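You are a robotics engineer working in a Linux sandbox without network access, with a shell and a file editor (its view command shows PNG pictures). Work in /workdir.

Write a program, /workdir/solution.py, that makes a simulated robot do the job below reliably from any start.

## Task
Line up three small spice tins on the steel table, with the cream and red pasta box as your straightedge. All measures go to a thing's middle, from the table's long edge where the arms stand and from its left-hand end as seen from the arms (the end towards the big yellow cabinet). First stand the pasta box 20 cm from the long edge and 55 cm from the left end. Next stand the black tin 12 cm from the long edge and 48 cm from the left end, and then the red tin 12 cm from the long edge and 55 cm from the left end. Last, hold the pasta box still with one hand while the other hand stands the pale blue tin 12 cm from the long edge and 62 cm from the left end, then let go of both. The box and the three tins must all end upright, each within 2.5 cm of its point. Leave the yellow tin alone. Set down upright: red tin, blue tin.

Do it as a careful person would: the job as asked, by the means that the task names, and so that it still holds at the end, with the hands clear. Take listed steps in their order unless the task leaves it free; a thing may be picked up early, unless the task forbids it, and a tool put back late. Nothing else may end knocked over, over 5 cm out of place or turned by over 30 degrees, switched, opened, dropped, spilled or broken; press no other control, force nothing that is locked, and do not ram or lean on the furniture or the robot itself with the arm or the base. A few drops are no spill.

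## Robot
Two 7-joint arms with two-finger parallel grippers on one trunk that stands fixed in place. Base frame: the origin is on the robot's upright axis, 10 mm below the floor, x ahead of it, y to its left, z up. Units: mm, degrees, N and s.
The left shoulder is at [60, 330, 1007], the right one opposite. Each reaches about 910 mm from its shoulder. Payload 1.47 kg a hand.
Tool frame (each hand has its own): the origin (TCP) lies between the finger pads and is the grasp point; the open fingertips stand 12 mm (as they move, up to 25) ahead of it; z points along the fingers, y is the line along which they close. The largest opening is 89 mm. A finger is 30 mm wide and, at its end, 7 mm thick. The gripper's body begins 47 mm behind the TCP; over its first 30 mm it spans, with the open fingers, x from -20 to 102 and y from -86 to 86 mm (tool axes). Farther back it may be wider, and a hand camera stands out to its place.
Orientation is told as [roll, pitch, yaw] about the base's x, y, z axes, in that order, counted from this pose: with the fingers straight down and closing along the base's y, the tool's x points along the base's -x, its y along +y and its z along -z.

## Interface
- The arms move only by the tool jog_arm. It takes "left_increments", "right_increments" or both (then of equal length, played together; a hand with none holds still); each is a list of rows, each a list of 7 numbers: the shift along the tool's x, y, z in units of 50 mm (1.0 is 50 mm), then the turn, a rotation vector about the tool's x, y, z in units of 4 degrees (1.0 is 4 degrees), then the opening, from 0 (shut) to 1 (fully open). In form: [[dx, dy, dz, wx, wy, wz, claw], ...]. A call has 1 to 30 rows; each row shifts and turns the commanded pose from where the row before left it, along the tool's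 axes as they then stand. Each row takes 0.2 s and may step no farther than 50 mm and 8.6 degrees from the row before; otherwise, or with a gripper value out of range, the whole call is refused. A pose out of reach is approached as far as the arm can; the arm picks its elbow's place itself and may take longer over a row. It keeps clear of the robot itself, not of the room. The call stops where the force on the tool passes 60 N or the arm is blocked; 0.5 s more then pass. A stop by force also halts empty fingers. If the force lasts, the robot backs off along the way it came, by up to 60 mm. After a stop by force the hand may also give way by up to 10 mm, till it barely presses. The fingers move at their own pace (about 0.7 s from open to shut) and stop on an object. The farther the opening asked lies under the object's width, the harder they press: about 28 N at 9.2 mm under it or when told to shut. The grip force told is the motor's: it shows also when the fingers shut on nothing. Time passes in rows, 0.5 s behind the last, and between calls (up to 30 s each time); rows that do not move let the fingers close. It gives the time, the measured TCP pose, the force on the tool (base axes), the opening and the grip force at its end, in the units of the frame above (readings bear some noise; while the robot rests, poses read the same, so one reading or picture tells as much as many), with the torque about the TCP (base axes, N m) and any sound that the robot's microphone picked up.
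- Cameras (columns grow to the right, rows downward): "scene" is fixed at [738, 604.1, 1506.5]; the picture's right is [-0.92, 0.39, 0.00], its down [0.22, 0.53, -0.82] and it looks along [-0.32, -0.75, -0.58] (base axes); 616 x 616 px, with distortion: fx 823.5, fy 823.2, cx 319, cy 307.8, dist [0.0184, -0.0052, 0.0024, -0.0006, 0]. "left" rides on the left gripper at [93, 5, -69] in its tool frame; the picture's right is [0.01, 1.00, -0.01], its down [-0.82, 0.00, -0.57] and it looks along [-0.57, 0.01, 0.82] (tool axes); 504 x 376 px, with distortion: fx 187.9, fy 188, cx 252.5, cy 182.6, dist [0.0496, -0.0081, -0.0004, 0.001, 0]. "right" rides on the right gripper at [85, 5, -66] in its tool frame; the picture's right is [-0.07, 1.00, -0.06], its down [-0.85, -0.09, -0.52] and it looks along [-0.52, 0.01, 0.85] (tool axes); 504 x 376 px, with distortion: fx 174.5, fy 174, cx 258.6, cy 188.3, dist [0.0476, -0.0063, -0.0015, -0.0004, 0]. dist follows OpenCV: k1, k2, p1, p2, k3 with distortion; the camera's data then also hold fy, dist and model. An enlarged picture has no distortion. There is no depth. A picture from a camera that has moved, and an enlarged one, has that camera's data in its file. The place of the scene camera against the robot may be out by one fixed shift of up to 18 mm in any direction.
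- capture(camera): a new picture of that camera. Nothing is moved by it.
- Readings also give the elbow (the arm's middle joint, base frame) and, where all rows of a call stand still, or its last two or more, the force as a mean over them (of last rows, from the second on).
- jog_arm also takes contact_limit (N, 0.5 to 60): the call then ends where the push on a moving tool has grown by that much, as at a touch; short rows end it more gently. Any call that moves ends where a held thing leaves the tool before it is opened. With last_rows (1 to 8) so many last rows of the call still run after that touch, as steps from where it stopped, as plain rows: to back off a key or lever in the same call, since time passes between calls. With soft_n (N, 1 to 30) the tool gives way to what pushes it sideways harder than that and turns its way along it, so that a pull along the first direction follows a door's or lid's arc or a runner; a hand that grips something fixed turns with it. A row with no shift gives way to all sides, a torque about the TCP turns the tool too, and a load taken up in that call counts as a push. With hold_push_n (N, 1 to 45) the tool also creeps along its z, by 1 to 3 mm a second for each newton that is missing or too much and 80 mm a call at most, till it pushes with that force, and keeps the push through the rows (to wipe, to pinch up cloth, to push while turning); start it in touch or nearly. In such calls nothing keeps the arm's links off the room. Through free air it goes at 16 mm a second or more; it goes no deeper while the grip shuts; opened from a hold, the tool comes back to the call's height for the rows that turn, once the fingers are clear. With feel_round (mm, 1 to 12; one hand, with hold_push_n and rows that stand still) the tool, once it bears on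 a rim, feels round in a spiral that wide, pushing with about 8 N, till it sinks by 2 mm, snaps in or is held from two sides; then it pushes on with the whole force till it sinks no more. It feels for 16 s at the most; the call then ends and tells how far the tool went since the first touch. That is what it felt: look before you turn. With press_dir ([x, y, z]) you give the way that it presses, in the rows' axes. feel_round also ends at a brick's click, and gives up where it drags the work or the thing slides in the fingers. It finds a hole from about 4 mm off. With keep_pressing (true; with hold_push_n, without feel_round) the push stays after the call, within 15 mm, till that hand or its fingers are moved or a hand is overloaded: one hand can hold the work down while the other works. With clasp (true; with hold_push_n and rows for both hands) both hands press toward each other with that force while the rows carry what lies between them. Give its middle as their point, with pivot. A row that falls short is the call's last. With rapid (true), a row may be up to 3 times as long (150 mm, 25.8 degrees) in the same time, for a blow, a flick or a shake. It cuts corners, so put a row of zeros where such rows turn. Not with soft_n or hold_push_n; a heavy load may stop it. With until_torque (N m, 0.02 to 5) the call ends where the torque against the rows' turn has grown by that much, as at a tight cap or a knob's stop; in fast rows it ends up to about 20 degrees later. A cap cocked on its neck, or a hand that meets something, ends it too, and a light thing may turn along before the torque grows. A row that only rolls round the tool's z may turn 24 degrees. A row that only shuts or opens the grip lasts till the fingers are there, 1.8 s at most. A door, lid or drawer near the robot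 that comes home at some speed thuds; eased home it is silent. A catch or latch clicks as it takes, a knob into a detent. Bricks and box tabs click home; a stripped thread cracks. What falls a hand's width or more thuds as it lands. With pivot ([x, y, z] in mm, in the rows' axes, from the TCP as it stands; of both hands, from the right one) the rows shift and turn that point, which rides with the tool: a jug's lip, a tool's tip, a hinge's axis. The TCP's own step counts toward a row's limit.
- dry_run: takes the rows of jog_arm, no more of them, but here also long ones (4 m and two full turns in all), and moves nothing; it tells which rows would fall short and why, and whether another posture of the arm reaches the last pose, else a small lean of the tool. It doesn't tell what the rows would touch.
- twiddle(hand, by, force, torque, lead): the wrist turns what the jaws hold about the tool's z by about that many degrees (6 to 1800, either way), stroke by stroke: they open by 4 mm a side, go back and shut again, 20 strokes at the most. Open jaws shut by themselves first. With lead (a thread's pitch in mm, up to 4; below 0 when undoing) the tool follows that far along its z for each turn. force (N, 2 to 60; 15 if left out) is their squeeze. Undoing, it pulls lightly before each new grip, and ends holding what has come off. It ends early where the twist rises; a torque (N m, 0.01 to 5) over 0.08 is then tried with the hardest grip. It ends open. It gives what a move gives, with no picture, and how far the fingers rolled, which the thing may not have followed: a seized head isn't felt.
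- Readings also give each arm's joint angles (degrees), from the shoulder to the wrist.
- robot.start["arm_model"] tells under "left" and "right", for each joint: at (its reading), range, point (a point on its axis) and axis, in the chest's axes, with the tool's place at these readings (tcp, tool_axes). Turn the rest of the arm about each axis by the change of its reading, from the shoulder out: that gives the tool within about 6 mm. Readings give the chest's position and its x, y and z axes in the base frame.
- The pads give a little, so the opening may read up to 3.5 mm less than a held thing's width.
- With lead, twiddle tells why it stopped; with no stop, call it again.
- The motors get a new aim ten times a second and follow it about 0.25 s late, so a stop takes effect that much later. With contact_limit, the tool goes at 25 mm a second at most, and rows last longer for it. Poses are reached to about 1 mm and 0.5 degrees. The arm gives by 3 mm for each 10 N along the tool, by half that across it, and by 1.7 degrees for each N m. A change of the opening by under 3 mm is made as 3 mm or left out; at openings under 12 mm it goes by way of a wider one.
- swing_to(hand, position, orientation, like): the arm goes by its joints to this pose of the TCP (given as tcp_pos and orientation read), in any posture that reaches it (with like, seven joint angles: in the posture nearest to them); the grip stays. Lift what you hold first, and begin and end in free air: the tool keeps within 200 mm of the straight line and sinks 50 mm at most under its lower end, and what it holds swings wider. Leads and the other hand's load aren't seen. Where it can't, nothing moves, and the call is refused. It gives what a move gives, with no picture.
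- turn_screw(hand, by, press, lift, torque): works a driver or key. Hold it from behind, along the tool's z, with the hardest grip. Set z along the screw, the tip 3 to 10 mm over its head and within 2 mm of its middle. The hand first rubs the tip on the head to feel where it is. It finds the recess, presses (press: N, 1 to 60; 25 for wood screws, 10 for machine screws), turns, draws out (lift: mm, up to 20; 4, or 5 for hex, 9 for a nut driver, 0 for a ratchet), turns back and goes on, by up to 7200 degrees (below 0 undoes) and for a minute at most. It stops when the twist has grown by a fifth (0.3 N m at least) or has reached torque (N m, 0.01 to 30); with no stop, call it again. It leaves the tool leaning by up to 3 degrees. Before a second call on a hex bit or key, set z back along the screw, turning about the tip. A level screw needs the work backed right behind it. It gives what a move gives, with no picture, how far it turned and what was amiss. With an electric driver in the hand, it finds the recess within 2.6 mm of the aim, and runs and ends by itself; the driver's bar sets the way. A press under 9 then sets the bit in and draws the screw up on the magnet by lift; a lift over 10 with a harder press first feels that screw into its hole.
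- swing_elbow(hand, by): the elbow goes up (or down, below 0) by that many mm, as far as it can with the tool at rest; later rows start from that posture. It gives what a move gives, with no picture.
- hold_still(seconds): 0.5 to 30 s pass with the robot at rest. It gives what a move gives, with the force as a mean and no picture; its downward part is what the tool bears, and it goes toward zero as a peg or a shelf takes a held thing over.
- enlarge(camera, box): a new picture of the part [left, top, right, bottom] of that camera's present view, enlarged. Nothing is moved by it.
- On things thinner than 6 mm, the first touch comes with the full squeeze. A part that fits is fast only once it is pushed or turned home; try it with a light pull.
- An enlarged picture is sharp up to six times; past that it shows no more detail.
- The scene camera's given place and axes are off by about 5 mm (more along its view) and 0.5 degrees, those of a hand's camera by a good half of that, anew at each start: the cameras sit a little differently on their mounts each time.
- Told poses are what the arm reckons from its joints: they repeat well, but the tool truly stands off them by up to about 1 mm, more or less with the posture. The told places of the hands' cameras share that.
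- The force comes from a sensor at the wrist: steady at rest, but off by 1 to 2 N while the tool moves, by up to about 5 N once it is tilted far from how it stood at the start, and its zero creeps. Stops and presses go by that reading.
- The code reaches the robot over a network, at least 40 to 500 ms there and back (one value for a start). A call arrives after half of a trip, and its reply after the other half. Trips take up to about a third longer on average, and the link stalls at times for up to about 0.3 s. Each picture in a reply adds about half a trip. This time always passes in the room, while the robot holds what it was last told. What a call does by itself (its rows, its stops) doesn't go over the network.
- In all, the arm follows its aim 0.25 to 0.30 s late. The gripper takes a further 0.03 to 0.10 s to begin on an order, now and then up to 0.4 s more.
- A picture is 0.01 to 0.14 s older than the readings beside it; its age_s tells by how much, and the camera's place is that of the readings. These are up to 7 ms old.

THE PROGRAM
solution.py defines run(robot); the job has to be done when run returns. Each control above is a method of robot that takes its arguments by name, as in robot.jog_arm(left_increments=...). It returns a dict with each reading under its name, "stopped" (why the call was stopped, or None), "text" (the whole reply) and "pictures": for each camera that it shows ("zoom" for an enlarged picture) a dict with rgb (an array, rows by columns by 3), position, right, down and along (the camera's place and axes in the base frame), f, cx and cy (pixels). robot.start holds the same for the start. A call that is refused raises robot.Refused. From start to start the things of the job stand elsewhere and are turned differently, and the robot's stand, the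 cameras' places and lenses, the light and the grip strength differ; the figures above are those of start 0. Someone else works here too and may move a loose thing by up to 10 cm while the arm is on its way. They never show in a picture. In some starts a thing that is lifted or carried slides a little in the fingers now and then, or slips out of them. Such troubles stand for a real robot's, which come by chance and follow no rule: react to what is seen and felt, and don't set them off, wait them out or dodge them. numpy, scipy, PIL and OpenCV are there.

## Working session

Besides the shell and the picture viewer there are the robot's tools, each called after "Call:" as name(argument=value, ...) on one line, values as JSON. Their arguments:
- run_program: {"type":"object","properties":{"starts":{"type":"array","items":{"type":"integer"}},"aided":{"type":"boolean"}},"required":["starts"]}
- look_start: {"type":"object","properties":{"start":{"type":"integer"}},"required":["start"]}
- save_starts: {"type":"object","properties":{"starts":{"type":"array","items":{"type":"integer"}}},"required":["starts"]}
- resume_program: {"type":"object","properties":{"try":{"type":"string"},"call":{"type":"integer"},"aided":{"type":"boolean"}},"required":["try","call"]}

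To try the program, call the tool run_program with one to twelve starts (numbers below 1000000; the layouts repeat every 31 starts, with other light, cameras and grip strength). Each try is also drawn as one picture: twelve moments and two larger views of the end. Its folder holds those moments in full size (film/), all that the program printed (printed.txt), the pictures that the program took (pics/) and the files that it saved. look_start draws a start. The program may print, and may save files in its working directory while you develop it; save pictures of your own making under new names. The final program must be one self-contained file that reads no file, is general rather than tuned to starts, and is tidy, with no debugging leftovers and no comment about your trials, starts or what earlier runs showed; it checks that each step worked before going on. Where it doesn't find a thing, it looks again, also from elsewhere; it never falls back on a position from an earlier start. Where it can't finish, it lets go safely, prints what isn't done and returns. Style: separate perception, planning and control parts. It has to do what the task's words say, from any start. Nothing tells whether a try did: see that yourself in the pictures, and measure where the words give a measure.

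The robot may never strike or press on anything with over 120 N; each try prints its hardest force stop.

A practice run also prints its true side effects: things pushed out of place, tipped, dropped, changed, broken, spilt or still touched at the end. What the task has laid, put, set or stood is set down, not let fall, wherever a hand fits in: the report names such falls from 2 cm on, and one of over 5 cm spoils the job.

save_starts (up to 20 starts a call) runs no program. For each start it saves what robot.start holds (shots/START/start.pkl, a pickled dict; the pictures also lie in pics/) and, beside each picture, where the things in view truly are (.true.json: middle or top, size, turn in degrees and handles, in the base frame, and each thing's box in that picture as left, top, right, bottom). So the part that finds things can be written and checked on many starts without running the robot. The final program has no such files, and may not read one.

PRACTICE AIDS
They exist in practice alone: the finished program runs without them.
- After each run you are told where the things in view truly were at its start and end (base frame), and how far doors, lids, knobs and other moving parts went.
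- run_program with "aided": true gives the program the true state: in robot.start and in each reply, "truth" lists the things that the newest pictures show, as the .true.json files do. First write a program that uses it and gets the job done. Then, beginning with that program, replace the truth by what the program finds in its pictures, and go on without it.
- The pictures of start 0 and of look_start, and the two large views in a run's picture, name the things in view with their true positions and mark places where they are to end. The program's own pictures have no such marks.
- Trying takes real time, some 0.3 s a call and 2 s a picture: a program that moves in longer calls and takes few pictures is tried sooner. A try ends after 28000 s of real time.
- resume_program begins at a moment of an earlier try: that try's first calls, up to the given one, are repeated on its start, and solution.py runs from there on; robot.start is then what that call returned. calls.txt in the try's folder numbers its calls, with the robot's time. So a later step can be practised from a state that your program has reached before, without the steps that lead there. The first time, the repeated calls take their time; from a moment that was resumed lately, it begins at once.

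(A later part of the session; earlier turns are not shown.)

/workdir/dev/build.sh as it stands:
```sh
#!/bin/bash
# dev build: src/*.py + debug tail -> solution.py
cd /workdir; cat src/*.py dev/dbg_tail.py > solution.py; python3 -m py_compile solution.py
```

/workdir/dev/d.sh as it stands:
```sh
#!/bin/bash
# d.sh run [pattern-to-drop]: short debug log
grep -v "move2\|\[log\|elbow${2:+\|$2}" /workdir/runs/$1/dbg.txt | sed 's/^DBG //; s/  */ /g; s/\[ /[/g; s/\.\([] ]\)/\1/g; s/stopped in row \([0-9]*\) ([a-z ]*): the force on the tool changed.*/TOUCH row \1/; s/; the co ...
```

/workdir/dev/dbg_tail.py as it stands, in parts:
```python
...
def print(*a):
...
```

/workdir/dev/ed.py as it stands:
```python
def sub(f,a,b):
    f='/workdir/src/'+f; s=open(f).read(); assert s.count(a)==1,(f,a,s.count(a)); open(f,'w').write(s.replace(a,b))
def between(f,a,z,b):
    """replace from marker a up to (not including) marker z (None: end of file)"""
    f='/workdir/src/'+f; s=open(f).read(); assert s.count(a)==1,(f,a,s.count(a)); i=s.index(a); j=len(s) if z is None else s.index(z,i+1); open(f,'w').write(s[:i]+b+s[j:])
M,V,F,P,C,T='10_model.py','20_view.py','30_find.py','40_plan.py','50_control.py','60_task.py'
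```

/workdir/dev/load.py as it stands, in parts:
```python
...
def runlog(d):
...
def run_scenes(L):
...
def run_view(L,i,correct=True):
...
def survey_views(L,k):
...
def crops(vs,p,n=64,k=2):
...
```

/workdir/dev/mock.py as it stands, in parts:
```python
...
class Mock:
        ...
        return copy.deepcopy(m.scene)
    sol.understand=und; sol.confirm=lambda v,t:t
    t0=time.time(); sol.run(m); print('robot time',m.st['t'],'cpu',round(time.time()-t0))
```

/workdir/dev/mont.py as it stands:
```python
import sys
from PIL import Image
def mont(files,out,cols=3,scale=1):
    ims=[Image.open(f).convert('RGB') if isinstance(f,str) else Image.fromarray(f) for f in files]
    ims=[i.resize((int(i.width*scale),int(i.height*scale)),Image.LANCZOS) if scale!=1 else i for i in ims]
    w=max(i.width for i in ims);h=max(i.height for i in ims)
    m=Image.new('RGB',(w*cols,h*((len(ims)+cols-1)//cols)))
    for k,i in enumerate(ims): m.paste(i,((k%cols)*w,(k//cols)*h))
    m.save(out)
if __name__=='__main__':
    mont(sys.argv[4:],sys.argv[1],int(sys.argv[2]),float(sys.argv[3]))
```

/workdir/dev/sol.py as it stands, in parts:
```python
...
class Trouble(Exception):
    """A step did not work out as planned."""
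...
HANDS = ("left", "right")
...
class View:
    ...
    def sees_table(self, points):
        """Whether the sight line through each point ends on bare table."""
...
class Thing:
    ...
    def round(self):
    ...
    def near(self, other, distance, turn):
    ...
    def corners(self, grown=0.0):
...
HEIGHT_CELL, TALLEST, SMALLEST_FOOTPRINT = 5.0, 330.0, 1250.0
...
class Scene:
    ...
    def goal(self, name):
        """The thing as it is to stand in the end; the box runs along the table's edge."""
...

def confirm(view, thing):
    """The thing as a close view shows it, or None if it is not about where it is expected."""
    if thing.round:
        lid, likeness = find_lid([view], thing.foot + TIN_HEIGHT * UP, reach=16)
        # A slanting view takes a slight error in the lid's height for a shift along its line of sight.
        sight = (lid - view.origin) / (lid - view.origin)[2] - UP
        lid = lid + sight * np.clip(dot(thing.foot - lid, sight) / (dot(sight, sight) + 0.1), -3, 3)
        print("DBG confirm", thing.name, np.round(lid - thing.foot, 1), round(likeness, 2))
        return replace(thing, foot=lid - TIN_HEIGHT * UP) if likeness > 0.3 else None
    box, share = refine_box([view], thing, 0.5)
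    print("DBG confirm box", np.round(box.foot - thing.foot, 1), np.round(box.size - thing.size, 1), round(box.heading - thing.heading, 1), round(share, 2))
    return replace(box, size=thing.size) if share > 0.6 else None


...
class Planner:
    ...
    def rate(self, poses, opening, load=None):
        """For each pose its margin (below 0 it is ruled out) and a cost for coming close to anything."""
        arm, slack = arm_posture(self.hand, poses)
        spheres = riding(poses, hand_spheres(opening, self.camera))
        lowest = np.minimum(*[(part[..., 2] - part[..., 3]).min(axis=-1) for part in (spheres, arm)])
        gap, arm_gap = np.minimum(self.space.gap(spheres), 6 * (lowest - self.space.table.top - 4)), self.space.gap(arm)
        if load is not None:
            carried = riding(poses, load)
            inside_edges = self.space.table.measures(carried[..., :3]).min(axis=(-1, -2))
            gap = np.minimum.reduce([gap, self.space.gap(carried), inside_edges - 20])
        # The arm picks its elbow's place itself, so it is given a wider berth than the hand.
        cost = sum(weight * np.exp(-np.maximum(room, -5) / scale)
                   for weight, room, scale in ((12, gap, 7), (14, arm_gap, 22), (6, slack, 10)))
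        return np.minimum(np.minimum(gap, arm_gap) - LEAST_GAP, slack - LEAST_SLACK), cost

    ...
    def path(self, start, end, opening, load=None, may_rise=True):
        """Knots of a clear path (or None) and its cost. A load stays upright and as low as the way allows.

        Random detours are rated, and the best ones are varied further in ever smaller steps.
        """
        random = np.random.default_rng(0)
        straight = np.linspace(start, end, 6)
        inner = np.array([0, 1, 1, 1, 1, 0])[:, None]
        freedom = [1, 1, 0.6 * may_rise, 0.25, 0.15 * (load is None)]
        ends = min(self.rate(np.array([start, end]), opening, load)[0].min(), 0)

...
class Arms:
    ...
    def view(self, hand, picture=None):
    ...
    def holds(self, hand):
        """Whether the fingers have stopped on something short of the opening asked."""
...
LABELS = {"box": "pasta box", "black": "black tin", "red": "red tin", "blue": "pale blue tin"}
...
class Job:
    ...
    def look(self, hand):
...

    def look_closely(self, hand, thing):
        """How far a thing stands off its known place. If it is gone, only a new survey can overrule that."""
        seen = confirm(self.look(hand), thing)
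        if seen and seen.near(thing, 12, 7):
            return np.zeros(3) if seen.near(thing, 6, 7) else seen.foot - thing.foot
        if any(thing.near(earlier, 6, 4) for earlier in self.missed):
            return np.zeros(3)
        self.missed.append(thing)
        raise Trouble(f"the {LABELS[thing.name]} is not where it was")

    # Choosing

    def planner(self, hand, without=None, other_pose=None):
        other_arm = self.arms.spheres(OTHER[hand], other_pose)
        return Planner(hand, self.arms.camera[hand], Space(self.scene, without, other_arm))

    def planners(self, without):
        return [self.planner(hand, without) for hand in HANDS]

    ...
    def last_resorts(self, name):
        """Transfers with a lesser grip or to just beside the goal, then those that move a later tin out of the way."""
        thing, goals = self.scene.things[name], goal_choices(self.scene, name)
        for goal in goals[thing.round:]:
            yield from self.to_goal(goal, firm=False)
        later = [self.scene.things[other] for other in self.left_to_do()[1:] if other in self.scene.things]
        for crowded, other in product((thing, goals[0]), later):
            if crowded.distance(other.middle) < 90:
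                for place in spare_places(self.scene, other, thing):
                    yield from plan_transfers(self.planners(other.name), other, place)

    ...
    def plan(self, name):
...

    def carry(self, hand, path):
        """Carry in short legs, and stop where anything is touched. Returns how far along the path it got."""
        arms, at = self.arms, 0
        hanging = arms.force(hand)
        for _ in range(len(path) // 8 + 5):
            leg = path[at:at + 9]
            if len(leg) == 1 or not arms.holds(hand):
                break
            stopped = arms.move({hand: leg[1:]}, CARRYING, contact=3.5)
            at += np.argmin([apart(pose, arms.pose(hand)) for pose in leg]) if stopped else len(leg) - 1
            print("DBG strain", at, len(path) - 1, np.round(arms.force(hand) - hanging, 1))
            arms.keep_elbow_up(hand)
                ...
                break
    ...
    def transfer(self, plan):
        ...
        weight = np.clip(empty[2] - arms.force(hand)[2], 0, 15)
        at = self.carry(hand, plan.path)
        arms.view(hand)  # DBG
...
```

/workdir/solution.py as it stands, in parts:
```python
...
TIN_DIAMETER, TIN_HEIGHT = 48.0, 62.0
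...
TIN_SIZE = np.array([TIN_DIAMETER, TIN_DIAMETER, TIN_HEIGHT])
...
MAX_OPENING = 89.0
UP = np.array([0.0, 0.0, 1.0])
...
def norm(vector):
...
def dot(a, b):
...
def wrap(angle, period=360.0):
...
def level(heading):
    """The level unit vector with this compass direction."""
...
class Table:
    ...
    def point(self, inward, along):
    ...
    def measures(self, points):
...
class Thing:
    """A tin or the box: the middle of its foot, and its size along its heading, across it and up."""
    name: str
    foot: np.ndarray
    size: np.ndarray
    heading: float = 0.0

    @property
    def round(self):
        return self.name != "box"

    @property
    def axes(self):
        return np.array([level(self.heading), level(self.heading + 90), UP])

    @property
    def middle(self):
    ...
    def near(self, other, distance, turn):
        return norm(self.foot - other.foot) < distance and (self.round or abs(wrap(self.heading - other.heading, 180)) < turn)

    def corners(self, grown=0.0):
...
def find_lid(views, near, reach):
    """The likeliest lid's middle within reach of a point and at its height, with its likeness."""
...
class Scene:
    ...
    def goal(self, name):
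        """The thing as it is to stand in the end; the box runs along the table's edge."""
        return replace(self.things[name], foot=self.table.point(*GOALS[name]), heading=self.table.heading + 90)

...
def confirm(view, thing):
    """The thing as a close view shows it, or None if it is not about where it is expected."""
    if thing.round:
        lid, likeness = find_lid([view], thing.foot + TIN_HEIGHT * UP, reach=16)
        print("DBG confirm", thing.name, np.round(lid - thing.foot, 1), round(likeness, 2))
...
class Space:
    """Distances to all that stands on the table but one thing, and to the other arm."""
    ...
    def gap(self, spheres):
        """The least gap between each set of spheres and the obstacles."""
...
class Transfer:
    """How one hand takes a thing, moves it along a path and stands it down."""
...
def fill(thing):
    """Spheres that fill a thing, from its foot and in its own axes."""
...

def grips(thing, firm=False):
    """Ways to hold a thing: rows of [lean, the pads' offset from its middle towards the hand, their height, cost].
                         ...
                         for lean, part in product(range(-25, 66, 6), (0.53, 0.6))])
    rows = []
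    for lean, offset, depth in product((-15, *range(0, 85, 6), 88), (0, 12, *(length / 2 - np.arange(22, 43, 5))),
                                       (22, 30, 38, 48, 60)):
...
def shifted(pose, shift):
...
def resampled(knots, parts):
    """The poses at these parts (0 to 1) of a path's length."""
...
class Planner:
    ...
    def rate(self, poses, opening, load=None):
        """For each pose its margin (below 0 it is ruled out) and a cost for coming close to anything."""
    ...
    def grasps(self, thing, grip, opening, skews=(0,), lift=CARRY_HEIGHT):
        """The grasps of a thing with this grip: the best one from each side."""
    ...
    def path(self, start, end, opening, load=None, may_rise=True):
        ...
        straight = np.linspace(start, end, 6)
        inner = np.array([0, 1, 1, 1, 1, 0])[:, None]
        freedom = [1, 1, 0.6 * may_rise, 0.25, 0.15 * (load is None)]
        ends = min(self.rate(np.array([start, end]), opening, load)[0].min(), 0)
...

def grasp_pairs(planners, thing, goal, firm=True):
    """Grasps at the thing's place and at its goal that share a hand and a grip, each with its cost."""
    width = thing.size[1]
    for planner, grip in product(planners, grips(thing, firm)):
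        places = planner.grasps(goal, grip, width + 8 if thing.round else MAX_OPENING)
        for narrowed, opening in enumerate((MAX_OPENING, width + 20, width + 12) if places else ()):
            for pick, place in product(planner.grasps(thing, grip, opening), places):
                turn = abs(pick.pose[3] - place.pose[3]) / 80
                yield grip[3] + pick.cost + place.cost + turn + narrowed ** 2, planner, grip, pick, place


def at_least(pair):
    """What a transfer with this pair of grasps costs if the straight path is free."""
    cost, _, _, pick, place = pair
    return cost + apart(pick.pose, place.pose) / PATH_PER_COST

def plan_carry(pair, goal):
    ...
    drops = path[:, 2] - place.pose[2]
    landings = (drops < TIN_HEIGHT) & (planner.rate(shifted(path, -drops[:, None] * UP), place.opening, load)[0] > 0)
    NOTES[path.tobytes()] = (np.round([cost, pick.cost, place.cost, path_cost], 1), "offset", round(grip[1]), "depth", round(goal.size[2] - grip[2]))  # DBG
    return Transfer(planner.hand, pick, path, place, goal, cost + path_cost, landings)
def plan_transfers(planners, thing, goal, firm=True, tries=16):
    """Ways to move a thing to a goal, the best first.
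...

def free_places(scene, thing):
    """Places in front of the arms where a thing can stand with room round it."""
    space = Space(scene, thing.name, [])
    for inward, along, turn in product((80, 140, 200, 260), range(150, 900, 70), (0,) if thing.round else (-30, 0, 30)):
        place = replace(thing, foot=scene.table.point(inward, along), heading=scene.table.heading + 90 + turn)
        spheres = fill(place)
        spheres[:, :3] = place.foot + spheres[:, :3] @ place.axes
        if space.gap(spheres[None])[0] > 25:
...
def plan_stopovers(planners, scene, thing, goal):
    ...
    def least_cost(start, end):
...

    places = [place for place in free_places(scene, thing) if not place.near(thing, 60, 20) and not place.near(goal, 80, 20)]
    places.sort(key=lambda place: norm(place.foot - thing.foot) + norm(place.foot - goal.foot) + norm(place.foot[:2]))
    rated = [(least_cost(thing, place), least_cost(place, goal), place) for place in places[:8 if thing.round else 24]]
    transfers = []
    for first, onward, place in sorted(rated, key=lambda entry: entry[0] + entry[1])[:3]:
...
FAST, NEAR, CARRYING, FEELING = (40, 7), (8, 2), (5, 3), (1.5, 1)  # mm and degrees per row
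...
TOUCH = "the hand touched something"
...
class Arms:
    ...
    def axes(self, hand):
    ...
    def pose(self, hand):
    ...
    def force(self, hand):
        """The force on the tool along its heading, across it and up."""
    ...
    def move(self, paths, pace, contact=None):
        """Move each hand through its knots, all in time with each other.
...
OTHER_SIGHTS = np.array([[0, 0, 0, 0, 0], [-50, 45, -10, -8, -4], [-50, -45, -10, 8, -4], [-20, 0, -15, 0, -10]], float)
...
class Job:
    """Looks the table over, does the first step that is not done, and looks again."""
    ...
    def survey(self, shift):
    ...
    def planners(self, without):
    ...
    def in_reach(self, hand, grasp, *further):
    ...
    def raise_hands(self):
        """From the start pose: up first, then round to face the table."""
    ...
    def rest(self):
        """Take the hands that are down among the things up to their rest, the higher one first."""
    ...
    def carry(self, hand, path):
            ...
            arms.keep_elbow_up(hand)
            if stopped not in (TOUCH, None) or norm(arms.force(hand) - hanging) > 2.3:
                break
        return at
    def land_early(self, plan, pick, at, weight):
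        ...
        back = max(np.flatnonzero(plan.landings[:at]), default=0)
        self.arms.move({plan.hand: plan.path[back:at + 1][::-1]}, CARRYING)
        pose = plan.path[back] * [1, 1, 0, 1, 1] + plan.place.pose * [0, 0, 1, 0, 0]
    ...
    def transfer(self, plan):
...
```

```bash
cd /workdir && cat > /tmp/a.py <<'E'
import sys; sys.path.insert(0,'/workdir/dev')
from load import *
sol.print=lambda *a:None
N=0
for d in sorted(os.listdir('runs')):
    if d[:3] not in ('010','011','012'): continue
    L=runlog(d); scs=run_scenes(L); k=-1
    for i,(h,p,st) in enumerate(L):
        if h=='scene': k+=1
        elif p is not None and k>=0 and st[h+'_tcp_pos'][2]<1230:
            v=run_view(L,i); sc=scs[k][0]; N+=1
            r={n:round(float(v.sees_table(t.corners(grown=-10)).mean()),2) for n,t in sc.things.items()}
            nxt=scs[min(k+1,len(scs)-1)][0]
            r={n:x for n,x in r.items() if x>0.3 and n in nxt.things and nxt.things[n].near(sc.things[n],10,10)}
            if r: print(d,i,h,v.pose,st[h+'_grasp_force']>5,r)
print(N)
E
time python3 /tmp/a.py | sed 's/  */ /g' | tail -40
```

```text
010_start10 34 right [ 664.9 -164.5 1054.4 85.9 84. ] True {'black': 1.0, 'red': 0.94, 'yellow': 0.33}
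010_start16 65 right [ 629.7 -235.9 1085.6 83.8 83.6] True {'red': 1.0, 'black': 1.0}
010_start4 87 left [ 650.7 -18.8 1095. -85.1 48.1] True {'blue': 1.0}
010_start6 70 left [ 693.2 8.7 1131.4 -72.7 60.4] True {'blue': 0.81}
010_start6 103 left [ 692.1 -72.1 1097.3 -93.3 66.2] True {'blue': 1.0}
011_start3 41 left [ 696.4 -57.8 1048.6 -88. 88.2] True {'blue': 0.81}
011_start4 74 left [ 651.9 -19.3 1095.3 -84.8 48.4] True {'blue': 1.0}
011_start6 75 right [ 686.6 -158.7 1104.6 86.5 54. ] True {'black': 0.81}
011_start8 37 left [ 682.8 -11.4 1077.2 -89.1 84. ] True {'blue': 1.0}
012_start11 39 left [ 605.8 -2.3 1071.7 -89. 83.9] True {'blue': 1.0}
012_start35 158 left [ 651.1 -20.8 1094.1 -85.3 47.9] True {'blue': 1.0}
012_start47 112 right [ 627.5 -246.8 1099.1 83.8 65.7] True {'red': 1.0, 'black': 1.0}
012_start48 84 right [ 583.7 -207.9 1093.5 83.2 -0.1] True {'blue': 1.0}
249
real	0m12.874s
user	0m12.585s
sys	0m0.338s
```

```bash
cd /workdir && cat > /tmp/e.py <<'E'
import sys; sys.path.insert(0,'/workdir/dev')
from ed import *
sub(F,'''def confirm(view, thing):''','''def is_gone(views, thing):
    """Whether a view shows bare table where the thing stood."""
    return any(view.sees_table(thing.corners(grown=-10)).mean() > 0.6 for view in views)


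def confirm(view, thing):''')
between(T,'    def look_closely','    # Choosing','''    def newly_missed(self, thing):
        """Note that a thing was missed at its place. False if a survey has already overruled that once."""
        new = not any(thing.near(earlier, 6, 4) for earlier in self.missed)
        self.missed.append(thing)
        return new

    def others_moved(self, hand, name):
        """Whether anything but the thing that this hand is about has left its place. A held box blinds a camera."""
        views = [self.look(one) for one in HANDS if not self.arms.holds(one) or (one == hand and name != "box")]
        return any(is_gone(views, thing) and self.newly_missed(thing)
                   for thing in self.scene.things.values() if thing.name != name)

    def look_closely(self, hand, thing):
        """How far a thing stands off its known place, as long as that is little and nothing else has moved."""
        seen = confirm(self.look(hand), thing)
        found = seen is not None and seen.near(thing, 12, 7)
        if not found and self.newly_missed(thing):
            raise Trouble(f"the {LABELS[thing.name]} is not where it was")
        if self.others_moved(hand, thing.name):
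            raise Trouble("something has been moved")
        return seen.foot - thing.foot if found and not seen.near(thing, 6, 7) else np.zeros(3)

''')
sub(T,'''    def carry(self, hand, path):
        """Carry in short legs, and stop where anything is touched. Returns how far along the path it got."""
        arms, at = self.arms, 0
''','''    def carry(self, plan):
        """Carry in short legs till anything is touched or seen to have moved. Returns how far along the path it got."""
        arms, hand, path, at = self.arms, plan.hand, plan.path, 0
''')
sub(T,'if len(leg) == 1 or not arms.holds(hand):','if len(leg) == 1 or not arms.holds(hand) or self.others_moved(hand, plan.goal.name):')
sub(T,'self.carry(hand, plan.path)','self.carry(plan)')
sub(P,'''            if load is not None:
                cost += np.interp(''','''            if load is None:
                cost += np.interp(poses[..., 2] - self.space.table.top, (220, TALLEST), (1.2, 0))
            else:
                cost += np.interp(''')
sub(P,'''        """Knots of a clear path (or None) and its cost. A load stays upright and as low as the way allows.
''','''        """Knots of a clear path (or None) and its cost. An empty hand keeps high; a load stays upright and low.
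''')
s=open('/workdir/dev/mock.py').read()
s=s.replace("sol.confirm=lambda v,t:t","sol.confirm=lambda v,t:t; g=sol.is_gone; sol.is_gone=lambda v,t:g(v,t) and False")
open('/workdir/dev/mock.py','w').write(s)
E
python3 /tmp/e.py; dev/build.sh; time python3 dev/mock.py 012_start35 | grep -v scene | cut -c1-200
```

```text
DBG plan box left 30.6 TURN 12 skew 6 [ 2.3  6.2 14.9] offset 38 depth 60 [ 776.  239. 1032.  -79.   84.] 89 [ 767.  237. 1032.  -67.   84.] rise 0
DBG plan box left 17.6 [13.9  5.6  2.8  3.6] offset 38 depth 30 [ 768.  237. 1064.  -73.   48.] 73 [ 652.  -20. 1064.  -85.   48.] rise 30
DBG plan black left 7.9 [4.2 1.  2.1 3.8] offset 0 depth 29 [629. 330. 939. -30.  23.] 89 [568.   1. 939.  45.  23.] rise 30
DBG plan red left 7.4 [5.7 0.6 4.7 1.7] offset 0 depth 29 [532. 131. 938.  52.  35.] 89 [574. -69. 938.  52.  35.] rise 30
DBG plan blue right 18.8 [16.7  9.6  5.7  2.1] offset 0 depth 25 [ 703. -208.  943.  -22.   23.] 89 [ 580. -136.  943.  -45.   23.] rise 30 hold [ 651.  -16. 1065.  -85.   36.]
robot time 348.6 cpu 148
real	2m31.209s
user	2m28.798s
sys	0m4.237s
```

Call:
run_program(starts=[31,32,34,36,38,39,40,41,44,45,66,78])

```text
start 31: the program ran to its end; ended at 498 s after 286 calls; force stops 0; side effects: none; picture: runs/013_start31/film.png
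truly, at the start (base frame, mm): pasta box middle [617.0, 168.0, 1008.0], turned 87.0 degrees; sorting table edge top [563.0, -302.0, 910.0], turned 87.0 degrees; pepper tin middle [545.0, 215.0, 941.0], turned 106.0 degrees; chilli powder tin middle [505.0, 84.0, 941.0], turned 77.0 degrees; aniseed tin middle [513.0, -307.0, 941.0], turned -78.0 degrees; passata bottle middle [502.0, -458.0, 1020.0], turned -123.0 degrees
truly, at the end (base frame, mm): pasta box middle [641.0, -156.0, 1008.0], turned 87.0 degrees; sorting table edge top [563.0, -302.0, 910.0], turned 87.0 degrees; pepper tin middle [566.0, -83.0, 941.0], turned 98.0 degrees; chilli powder tin middle [562.0, -152.0, 941.0], turned 34.0 degrees; aniseed tin middle [557.0, -225.0, 941.0], turned 126.0 degrees; passata bottle middle [502.0, -458.0, 1020.0], turned -123.0 degrees
Looking again: the pale blue tin is not where it was

start 32: the program ran to its end; ended at 254 s after 159 calls; force stops 0; side effects: pepe tipped; picture: runs/013_start32/film.png
truly, at the start (base frame, mm): pasta box middle [679.0, 36.0, 992.0], turned 84.0 degrees; sorting table edge top [572.0, -336.0, 899.0], turned 84.0 degrees; pepper tin middle [654.0, 176.0, 930.0], turned 157.0 degrees; chilli powder tin middle [515.0, 22.0, 930.0], turned -28.0 degrees; aniseed tin middle [576.0, -332.0, 930.0], turned -44.0 degrees
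truly, at the end (base frame, mm): pasta box middle [656.0, -193.0, 992.0], turned 84.0 degrees; sorting table edge top [572.0, -336.0, 899.0], turned 84.0 degrees; pepper tin middle [687.0, -65.0, 923.0], turned 61.0 degrees; chilli powder tin middle [515.0, 22.0, 930.0], turned -28.0 degrees; aniseed tin middle [576.0, -332.0, 930.0], turned -44.0 degrees
Looking again: the black tin slipped out of the fingers
Looking again: the black tin was not found
Looking again: the black tin was not found
Looking again: the black tin was not found
Looking again: the black tin was not found
Not done: the black tin was not seen standing at its place.
Not done: the red tin was not seen standing at its place.
Not done: the pale blue tin was not seen standing at its place.

start 34: the program ran to its end; ended at 502 s after 273 calls; force stops 0; side effects: none; picture: runs/013_start34/film.png
truly, at the start (base frame, mm): pasta box middle [736.0, 279.0, 990.0], turned 92.0 degrees; sorting table edge top [632.0, -239.0, 899.0], turned 92.0 degrees; pepper tin middle [606.0, 325.0, 930.0], turned -19.0 degrees; chilli powder tin middle [531.0, 173.0, 930.0], turned 158.0 degrees; aniseed tin middle [658.0, -232.0, 930.0], turned -76.0 degrees; passata bottle middle [634.0, -401.0, 1009.0], turned -51.0 degrees
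truly, at the end (base frame, mm): pasta box middle [695.0, -94.0, 990.0], turned 92.0 degrees; sorting table edge top [632.0, -239.0, 899.0], turned 92.0 degrees; pepper tin middle [613.0, -21.0, 930.0], turned -46.0 degrees; chilli powder tin middle [614.0, -91.0, 930.0], turned 135.0 degrees; aniseed tin middle [619.0, -159.0, 930.0], turned -53.0 degrees; passata bottle middle [634.0, -401.0, 1009.0], turned -51.0 degrees
Looking again: the pasta box was held up on its way and set down

start 36: the program ran to its end; ended at 482 s after 278 calls; force stops 0; side effects: none; picture: runs/013_start36/film.png
truly, at the start (base frame, mm): pasta box middle [674.0, 187.0, 980.0], turned 87.0 degrees; sorting table edge top [570.0, -296.0, 892.0], turned 87.0 degrees; pepper tin middle [564.0, 243.0, 923.0], turned -173.0 degrees; chilli powder tin middle [536.0, 159.0, 923.0], turned 166.0 degrees; aniseed tin middle [532.0, -295.0, 923.0], turned -146.0 degrees
truly, at the end (base frame, mm): pasta box middle [649.0, -152.0, 980.0], turned 87.0 degrees; sorting table edge top [570.0, -296.0, 892.0], turned 87.0 degrees; pepper tin middle [572.0, -76.0, 923.0], turned 165.0 degrees; chilli powder tin middle [568.0, -147.0, 923.0], turned 158.0 degrees; aniseed tin middle [565.0, -216.0, 923.0], turned -145.0 degrees
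Looking again: the red tin was held up on its way and set down

start 38: the program ran to its end; ended at 451 s after 269 calls; force stops 0; side effects: none; picture: runs/013_start38/film.png
truly, at the start (base frame, mm): pasta box middle [765.0, 109.0, 992.0], turned 84.0 degrees; sorting table edge top [593.0, -271.0, 896.0], turned 84.0 degrees; pepper tin middle [669.0, 131.0, 927.0], turned 59.0 degrees; chilli powder tin middle [521.0, 55.0, 927.0], turned 31.0 degrees; aniseed tin middle [615.0, -389.0, 927.0], turned -143.0 degrees
truly, at the end (base frame, mm): pasta box middle [678.0, -129.0, 992.0], turned 85.0 degrees; sorting table edge top [593.0, -271.0, 896.0], turned 84.0 degrees; pepper tin middle [605.0, -53.0, 927.0], turned 52.0 degrees; chilli powder tin middle [598.0, -121.0, 927.0], turned 53.0 degrees; aniseed tin middle [593.0, -191.0, 927.0], turned -121.0 degrees
Looking again: the red tin was held up on its way and set down

start 39: the program ran to its end; ended at 550 s after 290 calls; force stops 0; side effects: none; picture: runs/013_start39/film.png
truly, at the start (base frame, mm): pasta box middle [723.0, 141.0, 994.0], turned 91.0 degrees; sorting table edge top [615.0, -198.0, 900.0], turned 91.0 degrees; pepper tin middle [621.0, 162.0, 931.0], turned 44.0 degrees; chilli powder tin middle [527.0, 108.0, 931.0], turned 178.0 degrees; aniseed tin middle [647.0, -304.0, 931.0], turned -135.0 degrees
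truly, at the end (base frame, mm): pasta box middle [684.0, -46.0, 994.0], turned 90.0 degrees; sorting table edge top [615.0, -198.0, 900.0], turned 91.0 degrees; pepper tin middle [603.0, 21.0, 931.0], turned 55.0 degrees; chilli powder tin middle [604.0, -49.0, 931.0], turned -172.0 degrees; aniseed tin middle [605.0, -117.0, 931.0], turned -105.0 degrees
Looking again: the black tin is not where it was
Looking again: the red tin was held up on its way and set down

start 40: the program ran to its end; ended at 396 s after 250 calls; force stops 0; side effects: peperoncino tipped; picture: runs/013_start40/film.png
truly, at the start (base frame, mm): pasta box middle [685.0, 147.0, 988.0], turned 90.0 degrees; sorting table edge top [533.0, -298.0, 900.0], turned 90.0 degrees; pepper tin middle [528.0, 166.0, 931.0], turned -83.0 degrees; chilli powder tin middle [468.0, 55.0, 931.0], turned -43.0 degrees; aniseed tin middle [600.0, -350.0, 931.0], turned 70.0 degrees; pine nut tin middle [712.0, -68.0, 931.0], turned 90.0 degrees
truly, at the end (base frame, mm): pasta box middle [605.0, -148.0, 988.0], turned 90.0 degrees; sorting table edge top [533.0, -298.0, 900.0], turned 90.0 degrees; pepper tin middle [523.0, -79.0, 931.0], turned -83.0 degrees; chilli powder tin middle [444.0, 35.0, 923.0], turned 21.0 degrees; aniseed tin middle [600.0, -350.0, 931.0], turned 70.0 degrees
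Looking again: the pasta box was held up on its way and set down
Looking again: the red tin slipped out of the fingers
Looking again: the red tin was not found
Looking again: the red tin was not found
Looking again: the red tin was not found
Looking again: the red tin was not found
Not done: the red tin was not seen standing at its place.
Not done: the pale blue tin was not seen standing at its place.

start 41: the program ran to its end; ended at 600 s after 345 calls; force stops 0; side effects: none; picture: runs/013_start41/film.png
truly, at the start (base frame, mm): pasta box middle [752.0, 64.0, 990.0], turned 86.0 degrees; sorting table edge top [587.0, -269.0, 892.0], turned 86.0 degrees; pepper tin middle [705.0, 212.0, 922.0], turned 151.0 degrees; chilli powder tin middle [563.0, 61.0, 922.0], turned -97.0 degrees; aniseed tin middle [657.0, -310.0, 922.0], turned 33.0 degrees
truly, at the end (base frame, mm): pasta box middle [673.0, -131.0, 990.0], turned 85.0 degrees; sorting table edge top [587.0, -269.0, 892.0], turned 86.0 degrees; pepper tin middle [593.0, -49.0, 922.0], turned 141.0 degrees; chilli powder tin middle [593.0, -125.0, 922.0], turned -50.0 degrees; aniseed tin middle [584.0, -189.0, 922.0], turned 32.0 degrees
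Looking again: the pasta box slipped out of the fingers
Looking again: the pasta box slipped out of the fingers
Looking again: the red tin is not where it was

start 44: the program ran to its end; ended at 529 s after 291 calls; force stops 0; side effects: none; picture: runs/013_start44/film.png
truly, at the start (base frame, mm): pasta box middle [701.0, 94.0, 1001.0], turned 88.0 degrees; sorting table edge top [575.0, -311.0, 900.0], turned 88.0 degrees; pepper tin middle [610.0, 136.0, 931.0], turned -94.0 degrees; chilli powder tin middle [510.0, -61.0, 931.0], turned -97.0 degrees; aniseed tin middle [562.0, -362.0, 931.0], turned -108.0 degrees; water bottle middle [536.0, 280.0, 1040.0], turned -4.0 degrees
truly, at the end (base frame, mm): pasta box middle [649.0, -161.0, 1001.0], turned 88.0 degrees; sorting table edge top [575.0, -311.0, 900.0], turned 88.0 degrees; pepper tin middle [572.0, -92.0, 931.0], turned -175.0 degrees; chilli powder tin middle [570.0, -161.0, 931.0], turned -112.0 degrees; aniseed tin middle [570.0, -230.0, 931.0], turned -109.0 degrees; water bottle middle [536.0, 280.0, 1040.0], turned -4.0 degrees; milk carton middle [694.0, -490.0, 1004.0], turned -36.0 degrees
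Looking again: the pasta box slipped out of the fingers
Looking again: the black tin is not where it was

start 45: the program ran to its end; ended at 462 s after 268 calls; force stops 0; side effects: none; picture: runs/013_start45/film.png
truly, at the start (base frame, mm): pasta box middle [684.0, 156.0, 987.0], turned 90.0 degrees; sorting table edge top [568.0, -238.0, 897.0], turned 90.0 degrees; pepper tin middle [601.0, 144.0, 928.0], turned -80.0 degrees; chilli powder tin middle [531.0, 121.0, 928.0], turned 90.0 degrees; aniseed tin middle [594.0, -306.0, 928.0], turned -71.0 degrees
truly, at the end (base frame, mm): pasta box middle [638.0, -88.0, 987.0], turned 90.0 degrees; sorting table edge top [568.0, -238.0, 897.0], turned 90.0 degrees; pepper tin middle [560.0, -19.0, 928.0], turned -80.0 degrees; chilli powder tin middle [559.0, -89.0, 928.0], turned 90.0 degrees; aniseed tin middle [560.0, -157.0, 928.0], turned -56.0 degrees
Looking again: the pale blue tin is not where it was

start 66: the program ran to its end; ended at 598 s after 275 calls; force stops 0; side effects: none; picture: runs/013_start66/film.png
truly, at the start (base frame, mm): pasta box middle [782.0, 198.0, 998.0], turned 95.0 degrees; sorting table edge top [598.0, -214.0, 902.0], turned 95.0 degrees; pepper tin middle [632.0, 330.0, 933.0], turned -75.0 degrees; chilli powder tin middle [535.0, 134.0, 933.0], turned -15.0 degrees; aniseed tin middle [705.0, -209.0, 933.0], turned 120.0 degrees; passata bottle middle [556.0, -318.0, 1012.0], turned 121.0 degrees
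truly, at the end (base frame, mm): pasta box middle [654.0, -60.0, 998.0], turned 95.0 degrees; sorting table edge top [598.0, -214.0, 902.0], turned 95.0 degrees; pepper tin middle [571.0, 4.0, 933.0], turned -7.0 degrees; chilli powder tin middle [577.0, -66.0, 933.0], turned -25.0 degrees; aniseed tin middle [582.0, -136.0, 933.0], turned 92.0 degrees; passata bottle middle [556.0, -318.0, 1012.0], turned 121.0 degrees

start 78: the program ran to its end; ended at 636 s after 317 calls; force stops 0; side effects: none; picture: runs/013_start78/film.png
truly, at the start (base frame, mm): pasta box middle [771.0, -11.0, 1007.0], turned 84.0 degrees; sorting table edge top [546.0, -342.0, 906.0], turned 84.0 degrees; pepper tin middle [655.0, -7.0, 937.0], turned 24.0 degrees; chilli powder tin middle [572.0, -21.0, 937.0], turned -124.0 degrees; aniseed tin middle [582.0, -479.0, 937.0], turned 119.0 degrees; milk carton middle [629.0, 257.0, 1006.0], turned -106.0 degrees
truly, at the end (base frame, mm): pasta box middle [632.0, -199.0, 1007.0], turned 83.0 degrees; sorting table edge top [546.0, -342.0, 906.0], turned 84.0 degrees; pepper tin middle [561.0, -123.0, 937.0], turned 27.0 degrees; chilli powder tin middle [552.0, -192.0, 937.0], turned -124.0 degrees; aniseed tin middle [543.0, -258.0, 937.0], turned 119.0 degrees
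Looking again: the black tin was held up on its way and set down
```

```bash
cd /workdir && for s in 32 40; do echo == $s; W=210 dev/d.sh 013_start$s | grep -v scene | grep -B9 "tin slipped" | sed 's/\[[-0-9 ]*\] \(TOUCH.*\|stopped.*\)\?$/\1/'; done; python3 dev/slides.py 013; cat > /tmp/a.py <<'E'
import sys; sys.path.insert(0,'/workdir/dev')
from load import *
ims=[]
for d in ('013_start32','013_start40'):
    L=runlog(d)
    idx=[i for i,e in enumerate(L) if e[1] is not None and e[2][e[0]+'_tcp_pos'][2]<1100][-4:]
    ims+=[L[i][1]['rgb'][30:340,90:420] for i in idx]; print([(i,L[i][2]['t']) for i in idx])
mont(ims,'/workdir/dev/m1.png',4,0.9)
E
python3 /tmp/a.py
```

```text
== 32
move 138.4 right [649 176 964 -8 53] [-0.6 0.1 -0.6 -0.1 0.1] [0.3, 0.1, -1.1] 46.4 24.4 
move 142.6 right [652 102 964 -19 53] [0.5 -0.5 0.3 0.3 -0.2] [0.4, 0.1, -1.0] 46.4 23.8 
strain 8 32 [0.1 0.1 0.1]
move 146.9 right [643 27 964 -26 53] [-0.3 0.4 0.2 -0.3 -0.1] [0.4, 0.1, -1.0] 46.4 24.3 
strain 16 32 [0 0.1 0.1]
move 150.7 right [613 -45 964 -29 53] [2.8 3.9 0.9 0.6 0.1] [0.4, 0.0, -0.3] 35.5 0.0 stopped in row 16 (right hand): the held thing left the tool
strain 24 32 [0.1 0.1 0.8]
fingers 152.1 right 56.0 55.7 0.0 [0.2, 0.0, -0.4] [0.09, -0.05, 0.01] 
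move 154.3 right [616 -42 1019 -28 53] [-0.3 -0.1 0.2 -0 0 ] [0.3, 0.0, -0.5] 55.7 0.0 
Looking again: the black tin slipped out of the fingers
== 40
move 283.5 right [468 55 1006 -68 29] [0.8 -0.4 0.6 -0.2 0 ] [0.4, 0.4, 0.1] 88.8 0.1 
confirm red [-0.9 -0.1 62 ] 0.68
move 287.6 right [468 55 935 -68 29] [-0.5 0.4 0.5 0.3 -0.1] [0.3, 0.3, 0.0] 88.8 0.2 
fingers 289.0 right 36.0 47.5 28.4 [0.2, 0.1, 0.2] [-0.01, 0.02, -0.02] 
move 291.0 right [468 55 965 -68 29] [0.8 -0.4 -0 -0.2 0.2] [0.3, 0.4, -1.3] 47.5 28.2 
move 293.9 right [458 -8 965 -50 29] [0.6 9 -0.3 -2.3 -0.1] [0.5, 0.6, -0.1] 35.9 0.0 stopped in row 12 (right hand): the held thing left the tool
strain 7 32 [0.1 0.3 1.2]
fingers 295.2 right 56.0 55.9 0.0 [0.2, 0.5, 0.1] [-0.05, 0.04, -0.03] 
move 297.4 right [459 1 1020 -52 29] [-0.5 0.5 0.1 -0 0 ] [0.3, 0.5, -0.2] 55.9 0.1 
Looking again: the red tin slipped out of the fingers
013_start31 box 30s r30 -0 | black 30s r30 +1 | red 29s r30 +0 | blue 9s r30 -8 | blue 28s r30 +0
013_start32 box 22s r30 +0 | black 16s r30 -7
013_start34 box 10s r30 +32 | box 33s r30 +0 | black 33s r30 +28 | red 33s r30 +1 | blue 17s r30 +1
013_start36 box 28s r30 +15 | black 29s r30 +29 | red 15s r30 +32 | red 27s r30 +1 | blue 15s r30 +0
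013_start38 box 25s r30 -0 | black 21s r30 +1 | red 14s r30 +30 | red 13s r30 +30 | blue 21s r30 +1
013_start39 box 24s r30 +2 | black 19s r30 +1 | red 19s r30 +30 | red 18s r30 +3 | blue 23s r30 +1
013_start40 box 9s r30 +33 | box 26s r30 -0 | black 25s r30 -0 | red 6s r30 -8
013_start41 box 8s r30 -2 | box 16s r30 -6 | box 11s r30 +20 | black 27s r30 +1 | red 32s r30 -0 | blue 20s r30 +1
013_start44 box 15s r30 -5 | box 16s r30 +1 | black 33s r30 +1 | red 22s r30 +0 | blue 17s r30 +1
013_start45 box 26s r30 -1 | black 23s r30 -0 | red 27s r32 -0 | blue 9s r30 -9 | blue 15s r30 +1
013_start66 boxT 4s r0 -7 | box 31s r30 +17 | black 46s r30 +4 | red 34s r30 +0 | blue 26s r30 +1
013_start78 boxT 4s r0 -7 | box 28s r30 +1 | black 37s r30 +30 | black 18s r30 -0 | red 31s r30 +0 | blue 26s r30 +1
[(86, 138.4), (89, 142.6), (92, 146.9), (94, 150.7)]
[(177, 283.5), (179, 283.5), (183, 291.0), (185, 293.9)]
```

View /workdir/dev/m1.png

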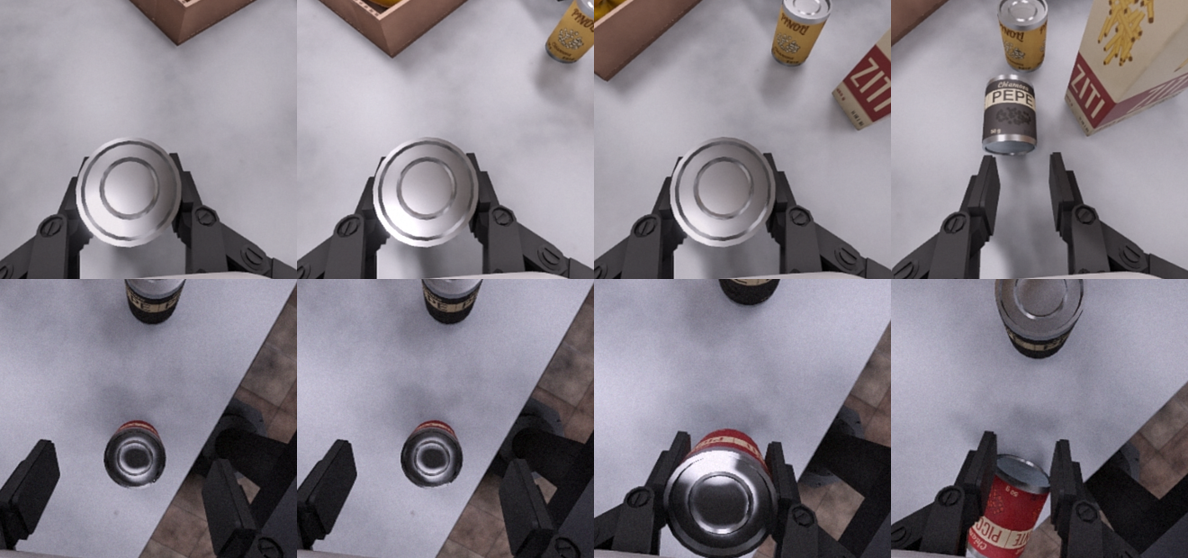

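```bash
cd /workdir && cat > /tmp/a.py <<'E'
import sys; sys.path.insert(0,'/workdir/dev')
from load import *
sol.print=lambda *a:None
rows=[]
for d,c in (('013_start32',(687,-65,923)),('013_start40',(444,35,923)),('008_start2',(638,217,925)),('013_start40',(600,-350,931)),('013_start32',(576,-332,930))):
    L=runlog(d); vs=survey_views(L,-4 if d[:3]=='013' else 2)
    rows.append(np.hstack(crops(vs,c,44,3)))
Image.fromarray(np.vstack(rows)).save('/workdir/dev/m0.png')
E
python3 /tmp/a.py
```

```text
(no output)
```

View /workdir/dev/m0.png

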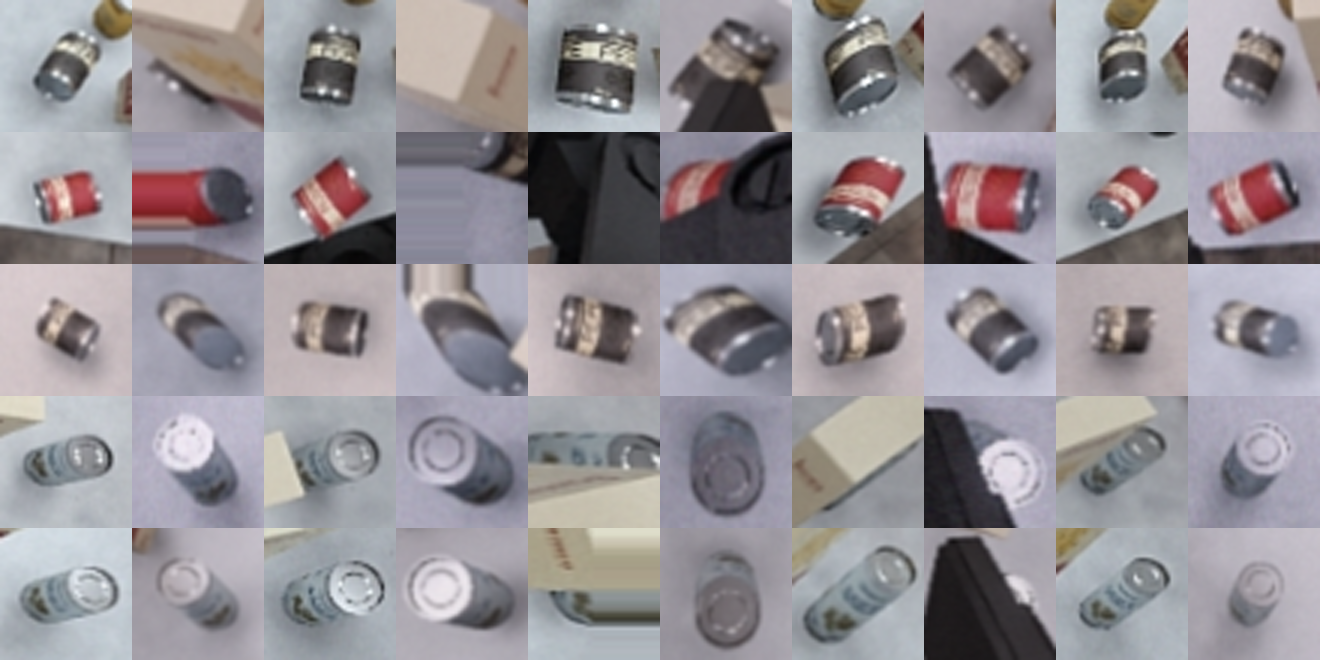

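```bash
cd /workdir && cp -r src /tmp/src_013 && cat > /tmp/e.py <<'E'
import sys; sys.path.insert(0,'/workdir/dev')
from ed import *
sub(F,'''    """A tin or the box: the middle of its foot, and its size along its heading, across it and up."""
''','''    """A tin or the box: the middle of its foot, and its size along its heading, across it and up.

    A tin that lies on its side has its lid towards its heading, and counts as a block.
    """
''')
sub(F,'''    heading: float = 0.0

    @property
    def round(self):
        return self.name != "box"
''','''    heading: float = 0.0
    lying: bool = False

    @property
    def round(self):
        return self.name != "box" and not self.lying

    @property
    def upright(self):
        return replace(self, size=TIN_SIZE, lying=False) if self.lying else self
''')
sub(F,'''        return norm(self.foot - other.foot) < distance and (self.round or abs(wrap(self.heading - other.heading, 180)) < turn)
''','''        in_line = self.round or abs(wrap(self.heading - other.heading, 360 if self.lying else 180)) < turn
        return self.lying == other.lying and in_line and norm(self.foot - other.foot) < distance
''')
sub(F,'return replace(self.things[name], foot=','return replace(self.things[name].upright, foot=')
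sub(F,'''    if thing.round:
        lid, likeness = find_lid([view]''','''    if thing.lying:
        return None if is_gone([view], thing) else thing
    if thing.round:
        lid, likeness = find_lid([view]''')
sub(P,'''    rows = []
    for lean, offset, depth''','''    if thing.lying:
        return np.array([[lean, -7 * righting_sense(lean), 0.64 * height, abs(lean - 20) / 40] for lean in range(-25, 86, 6)])
    rows = []
    for lean, offset, depth''')
sub(P,'''def grips(thing, firm=False):''','''def righting_sense(lean):
    """Which way a hand with this lean has room to swing by a right angle: 1 lifts the end of a tin that is ahead."""
    return 1 if lean < 30 else -1


def righted(grip):
    """A grip on a lying tin once the hand has stood it up."""
    lean, offset, height, cost = grip
    sense = righting_sense(lean)
    return np.array([lean + 90 * sense, sense * (height - TIN_DIAMETER / 2), TIN_HEIGHT / 2 - sense * offset, cost])


def grips(thing, firm=False):''')
between(P,'def grasp_pairs','def at_least','''def grasp_pairs(planners, thing, goal, firm=True):
    """Grasps at the thing's place and at its goal that share a hand and a grip, each with its cost."""
    width, righting = thing.size[1], thing.lying and not goal.lying
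    skews = (-20, -10, 0, 10, 20) if thing.lying else (0,)
    for planner, grip in product(planners, grips(thing, firm)):
        last_grip = righted(grip) if righting else grip
        places = planner.grasps(goal, last_grip, MAX_OPENING if thing.name == "box" else width + 8)
        for narrowed, opening in enumerate((MAX_OPENING, width + 20, width + 12) if places else ()):
            for pick, place in product(planner.grasps(thing, grip, opening, skews), places):
                if not righting or righting_sense(grip[0]) * dot(level(pick.pose[3]), thing.axes[0]) > 0:
                    turn = abs(pick.pose[3] - place.pose[3]) / 80
                    yield grip[3] + pick.cost + place.cost + turn + narrowed ** 2, planner, last_grip, pick, place


''')
sub(P,'''        inner = np.array([0, 1, 1, 1, 1, 0])[:, None]
''','''        if load is not None:
            straight[1:, 4] = end[4]
        inner = np.array([0, 1, 1, 1, 1, 0])[:, None]
''')
sub(P,'''    landings = (drops < TIN_HEIGHT) & (planner.rate(shifted(path, -drops[:, None] * UP), place.opening, load)[0] > 0)
''','''    free_below = planner.rate(shifted(path, -drops[:, None] * UP), place.opening, load)[0] > 0
    landings = free_below & (drops < TIN_HEIGHT) & (np.abs(path[:, 4] - place.pose[4]) < 1)
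''')
between(P,'def free_places','        spheres = fill(place)','''def free_places(scene, thing):
    """Places in front of the arms where a thing can rest with room round it."""
    space = Space(scene, thing.name, [])
    turns = (0,) if thing.round else (0, 60, 120, 180) if thing.lying else (-30, 0, 30)
    for inward, along, turn in product((140, 200) if thing.lying else (80, 140, 200, 260), range(150, 900, 70), turns):
        place = replace(thing, foot=scene.table.point(inward, along), heading=scene.table.heading + 90 + turn)
''')
between(P,'    places = [place for place in free_places(scene, thing) if not place.near','    transfers = []','''    def handiest(like):
        places = [place for place in free_places(scene, like) if not (place.near(thing, 60, 20) or place.near(goal, 80, 20))]
        places.sort(key=lambda place: norm(place.foot - thing.foot) + norm(place.foot - goal.foot) + norm(place.foot[:2]))
        return places[:8 if like.round else 24]

    rated = [(least_cost(thing, place), least_cost(place, goal), place)
             for place in handiest(thing) + (handiest(thing.upright) if thing.lying else [])]
''')
sub(T,'''            if stopped not in (TOUCH, None) or norm(arms.force(hand) - hanging) > 2.3:
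''','''            sensor_drift = abs(path[at, 4] - path[0, 4]) / 25
            if stopped not in (TOUCH, None) or norm(arms.force(hand) - hanging) > 2.3 + sensor_drift:
''')
sub(T,'for goal in goals[thing.round:]:','for goal in goals if name == "box" else goals[1:]:')
sub(T,"self.arms.move({plan.hand: plan.path[back:at + 1][::-1]}, CARRYING)","self.arms.move({plan.hand: plan.path[back:at + 1][::-1]}, CARRYING, contact=8 + weight)")
E
python3 /tmp/e.py; cat > dev/exp_lay.py <<'E'

def _lay(robot):
    """practice only: lay the tins on their sides and survey"""
    job = Job(robot); job.raise_hands(); job.survey(OTHER_SIGHTS[0]); rnd = np.random.default_rng(int(job.table.corner[0]*100))
    for name in ("blue", "red", "black"):
        sc = job.scene; t = sc.things[name]; pl = job.planners(name); space = Space(sc, name, [])
        for _ in range(200):
            lie = Thing(name, sc.table.point(rnd.uniform(70, 260), sc.table.measures(t.foot)[1] + rnd.uniform(-130, 130)), TIN_SIZE[::-1], rnd.uniform(0, 360), True)
            if space.gap(np.array([[[*lie.middle, 40]]]))[0] < 8: continue
            p = next(plan_transfers(pl, lie, t, tries=3), None)
            if p is None or abs(wrap(p.pick.pose[3] - lie.heading, 180)) > 1: continue
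            p = Transfer(p.hand, replace(p.place, opening=66), p.path[::-1].copy(), replace(p.pick, opening=56), lie, 0, p.landings & False)
            if job.in_reach(p.hand, p.pick, resampled(p.path, np.linspace(0, 1, 8)), p.place.pose, p.place.above): break
        else: continue
        print("DBG LAY", name, *np.round(lie.foot[:2]), round(lie.heading), np.round(p.pick.pose), np.round(p.place.pose))
        try: job.transfer(p)
        except Trouble as e: print(e)
        job.rest()
        if name != "red": job.survey(OTHER_SIGHTS[0])
    job.survey(OTHER_SIGHTS[1])
_run = _lay
E
dev/build.sh; cat dev/exp_lay.py >> solution.py; cat > /tmp/a.py <<'E'
import sys; sys.path.insert(0,'/workdir/dev')
from mock import *
import builtins
sol.print=lambda *a: None if str(a[0]).startswith(("DBG move","DBG strain","DBG elbow",'DBG fingers','DBG scene')) else builtins.print(*a)
m=Mock(runlog('013_start45'),0); sol.understand=lambda *a: copy.deepcopy(m.scene); sol.confirm=lambda v,t:t; sol.is_gone=lambda v,t:False
exec(open('/workdir/dev/exp_lay.py').read(),sol.__dict__); sol._lay(m)
E
time python3 /tmp/a.py
```

```text
DBG LAY blue 669.0 -331.0 40 [ 585. -315.  934.   30.   83.] [ 675. -326.  930.   40.   -7.]
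DBG LAY red 593.0 21.0 242 [520. 123. 934.  -8.  83.] [ 589.   14.  930. -118.   -7.]
DBG LAY black 553.0 247.0 292 [594. 152. 934. -52.  83.] [556. 240. 930. -68.  -7.]
real	0m32.784s
user	0m33.400s
sys	0m2.235s
```

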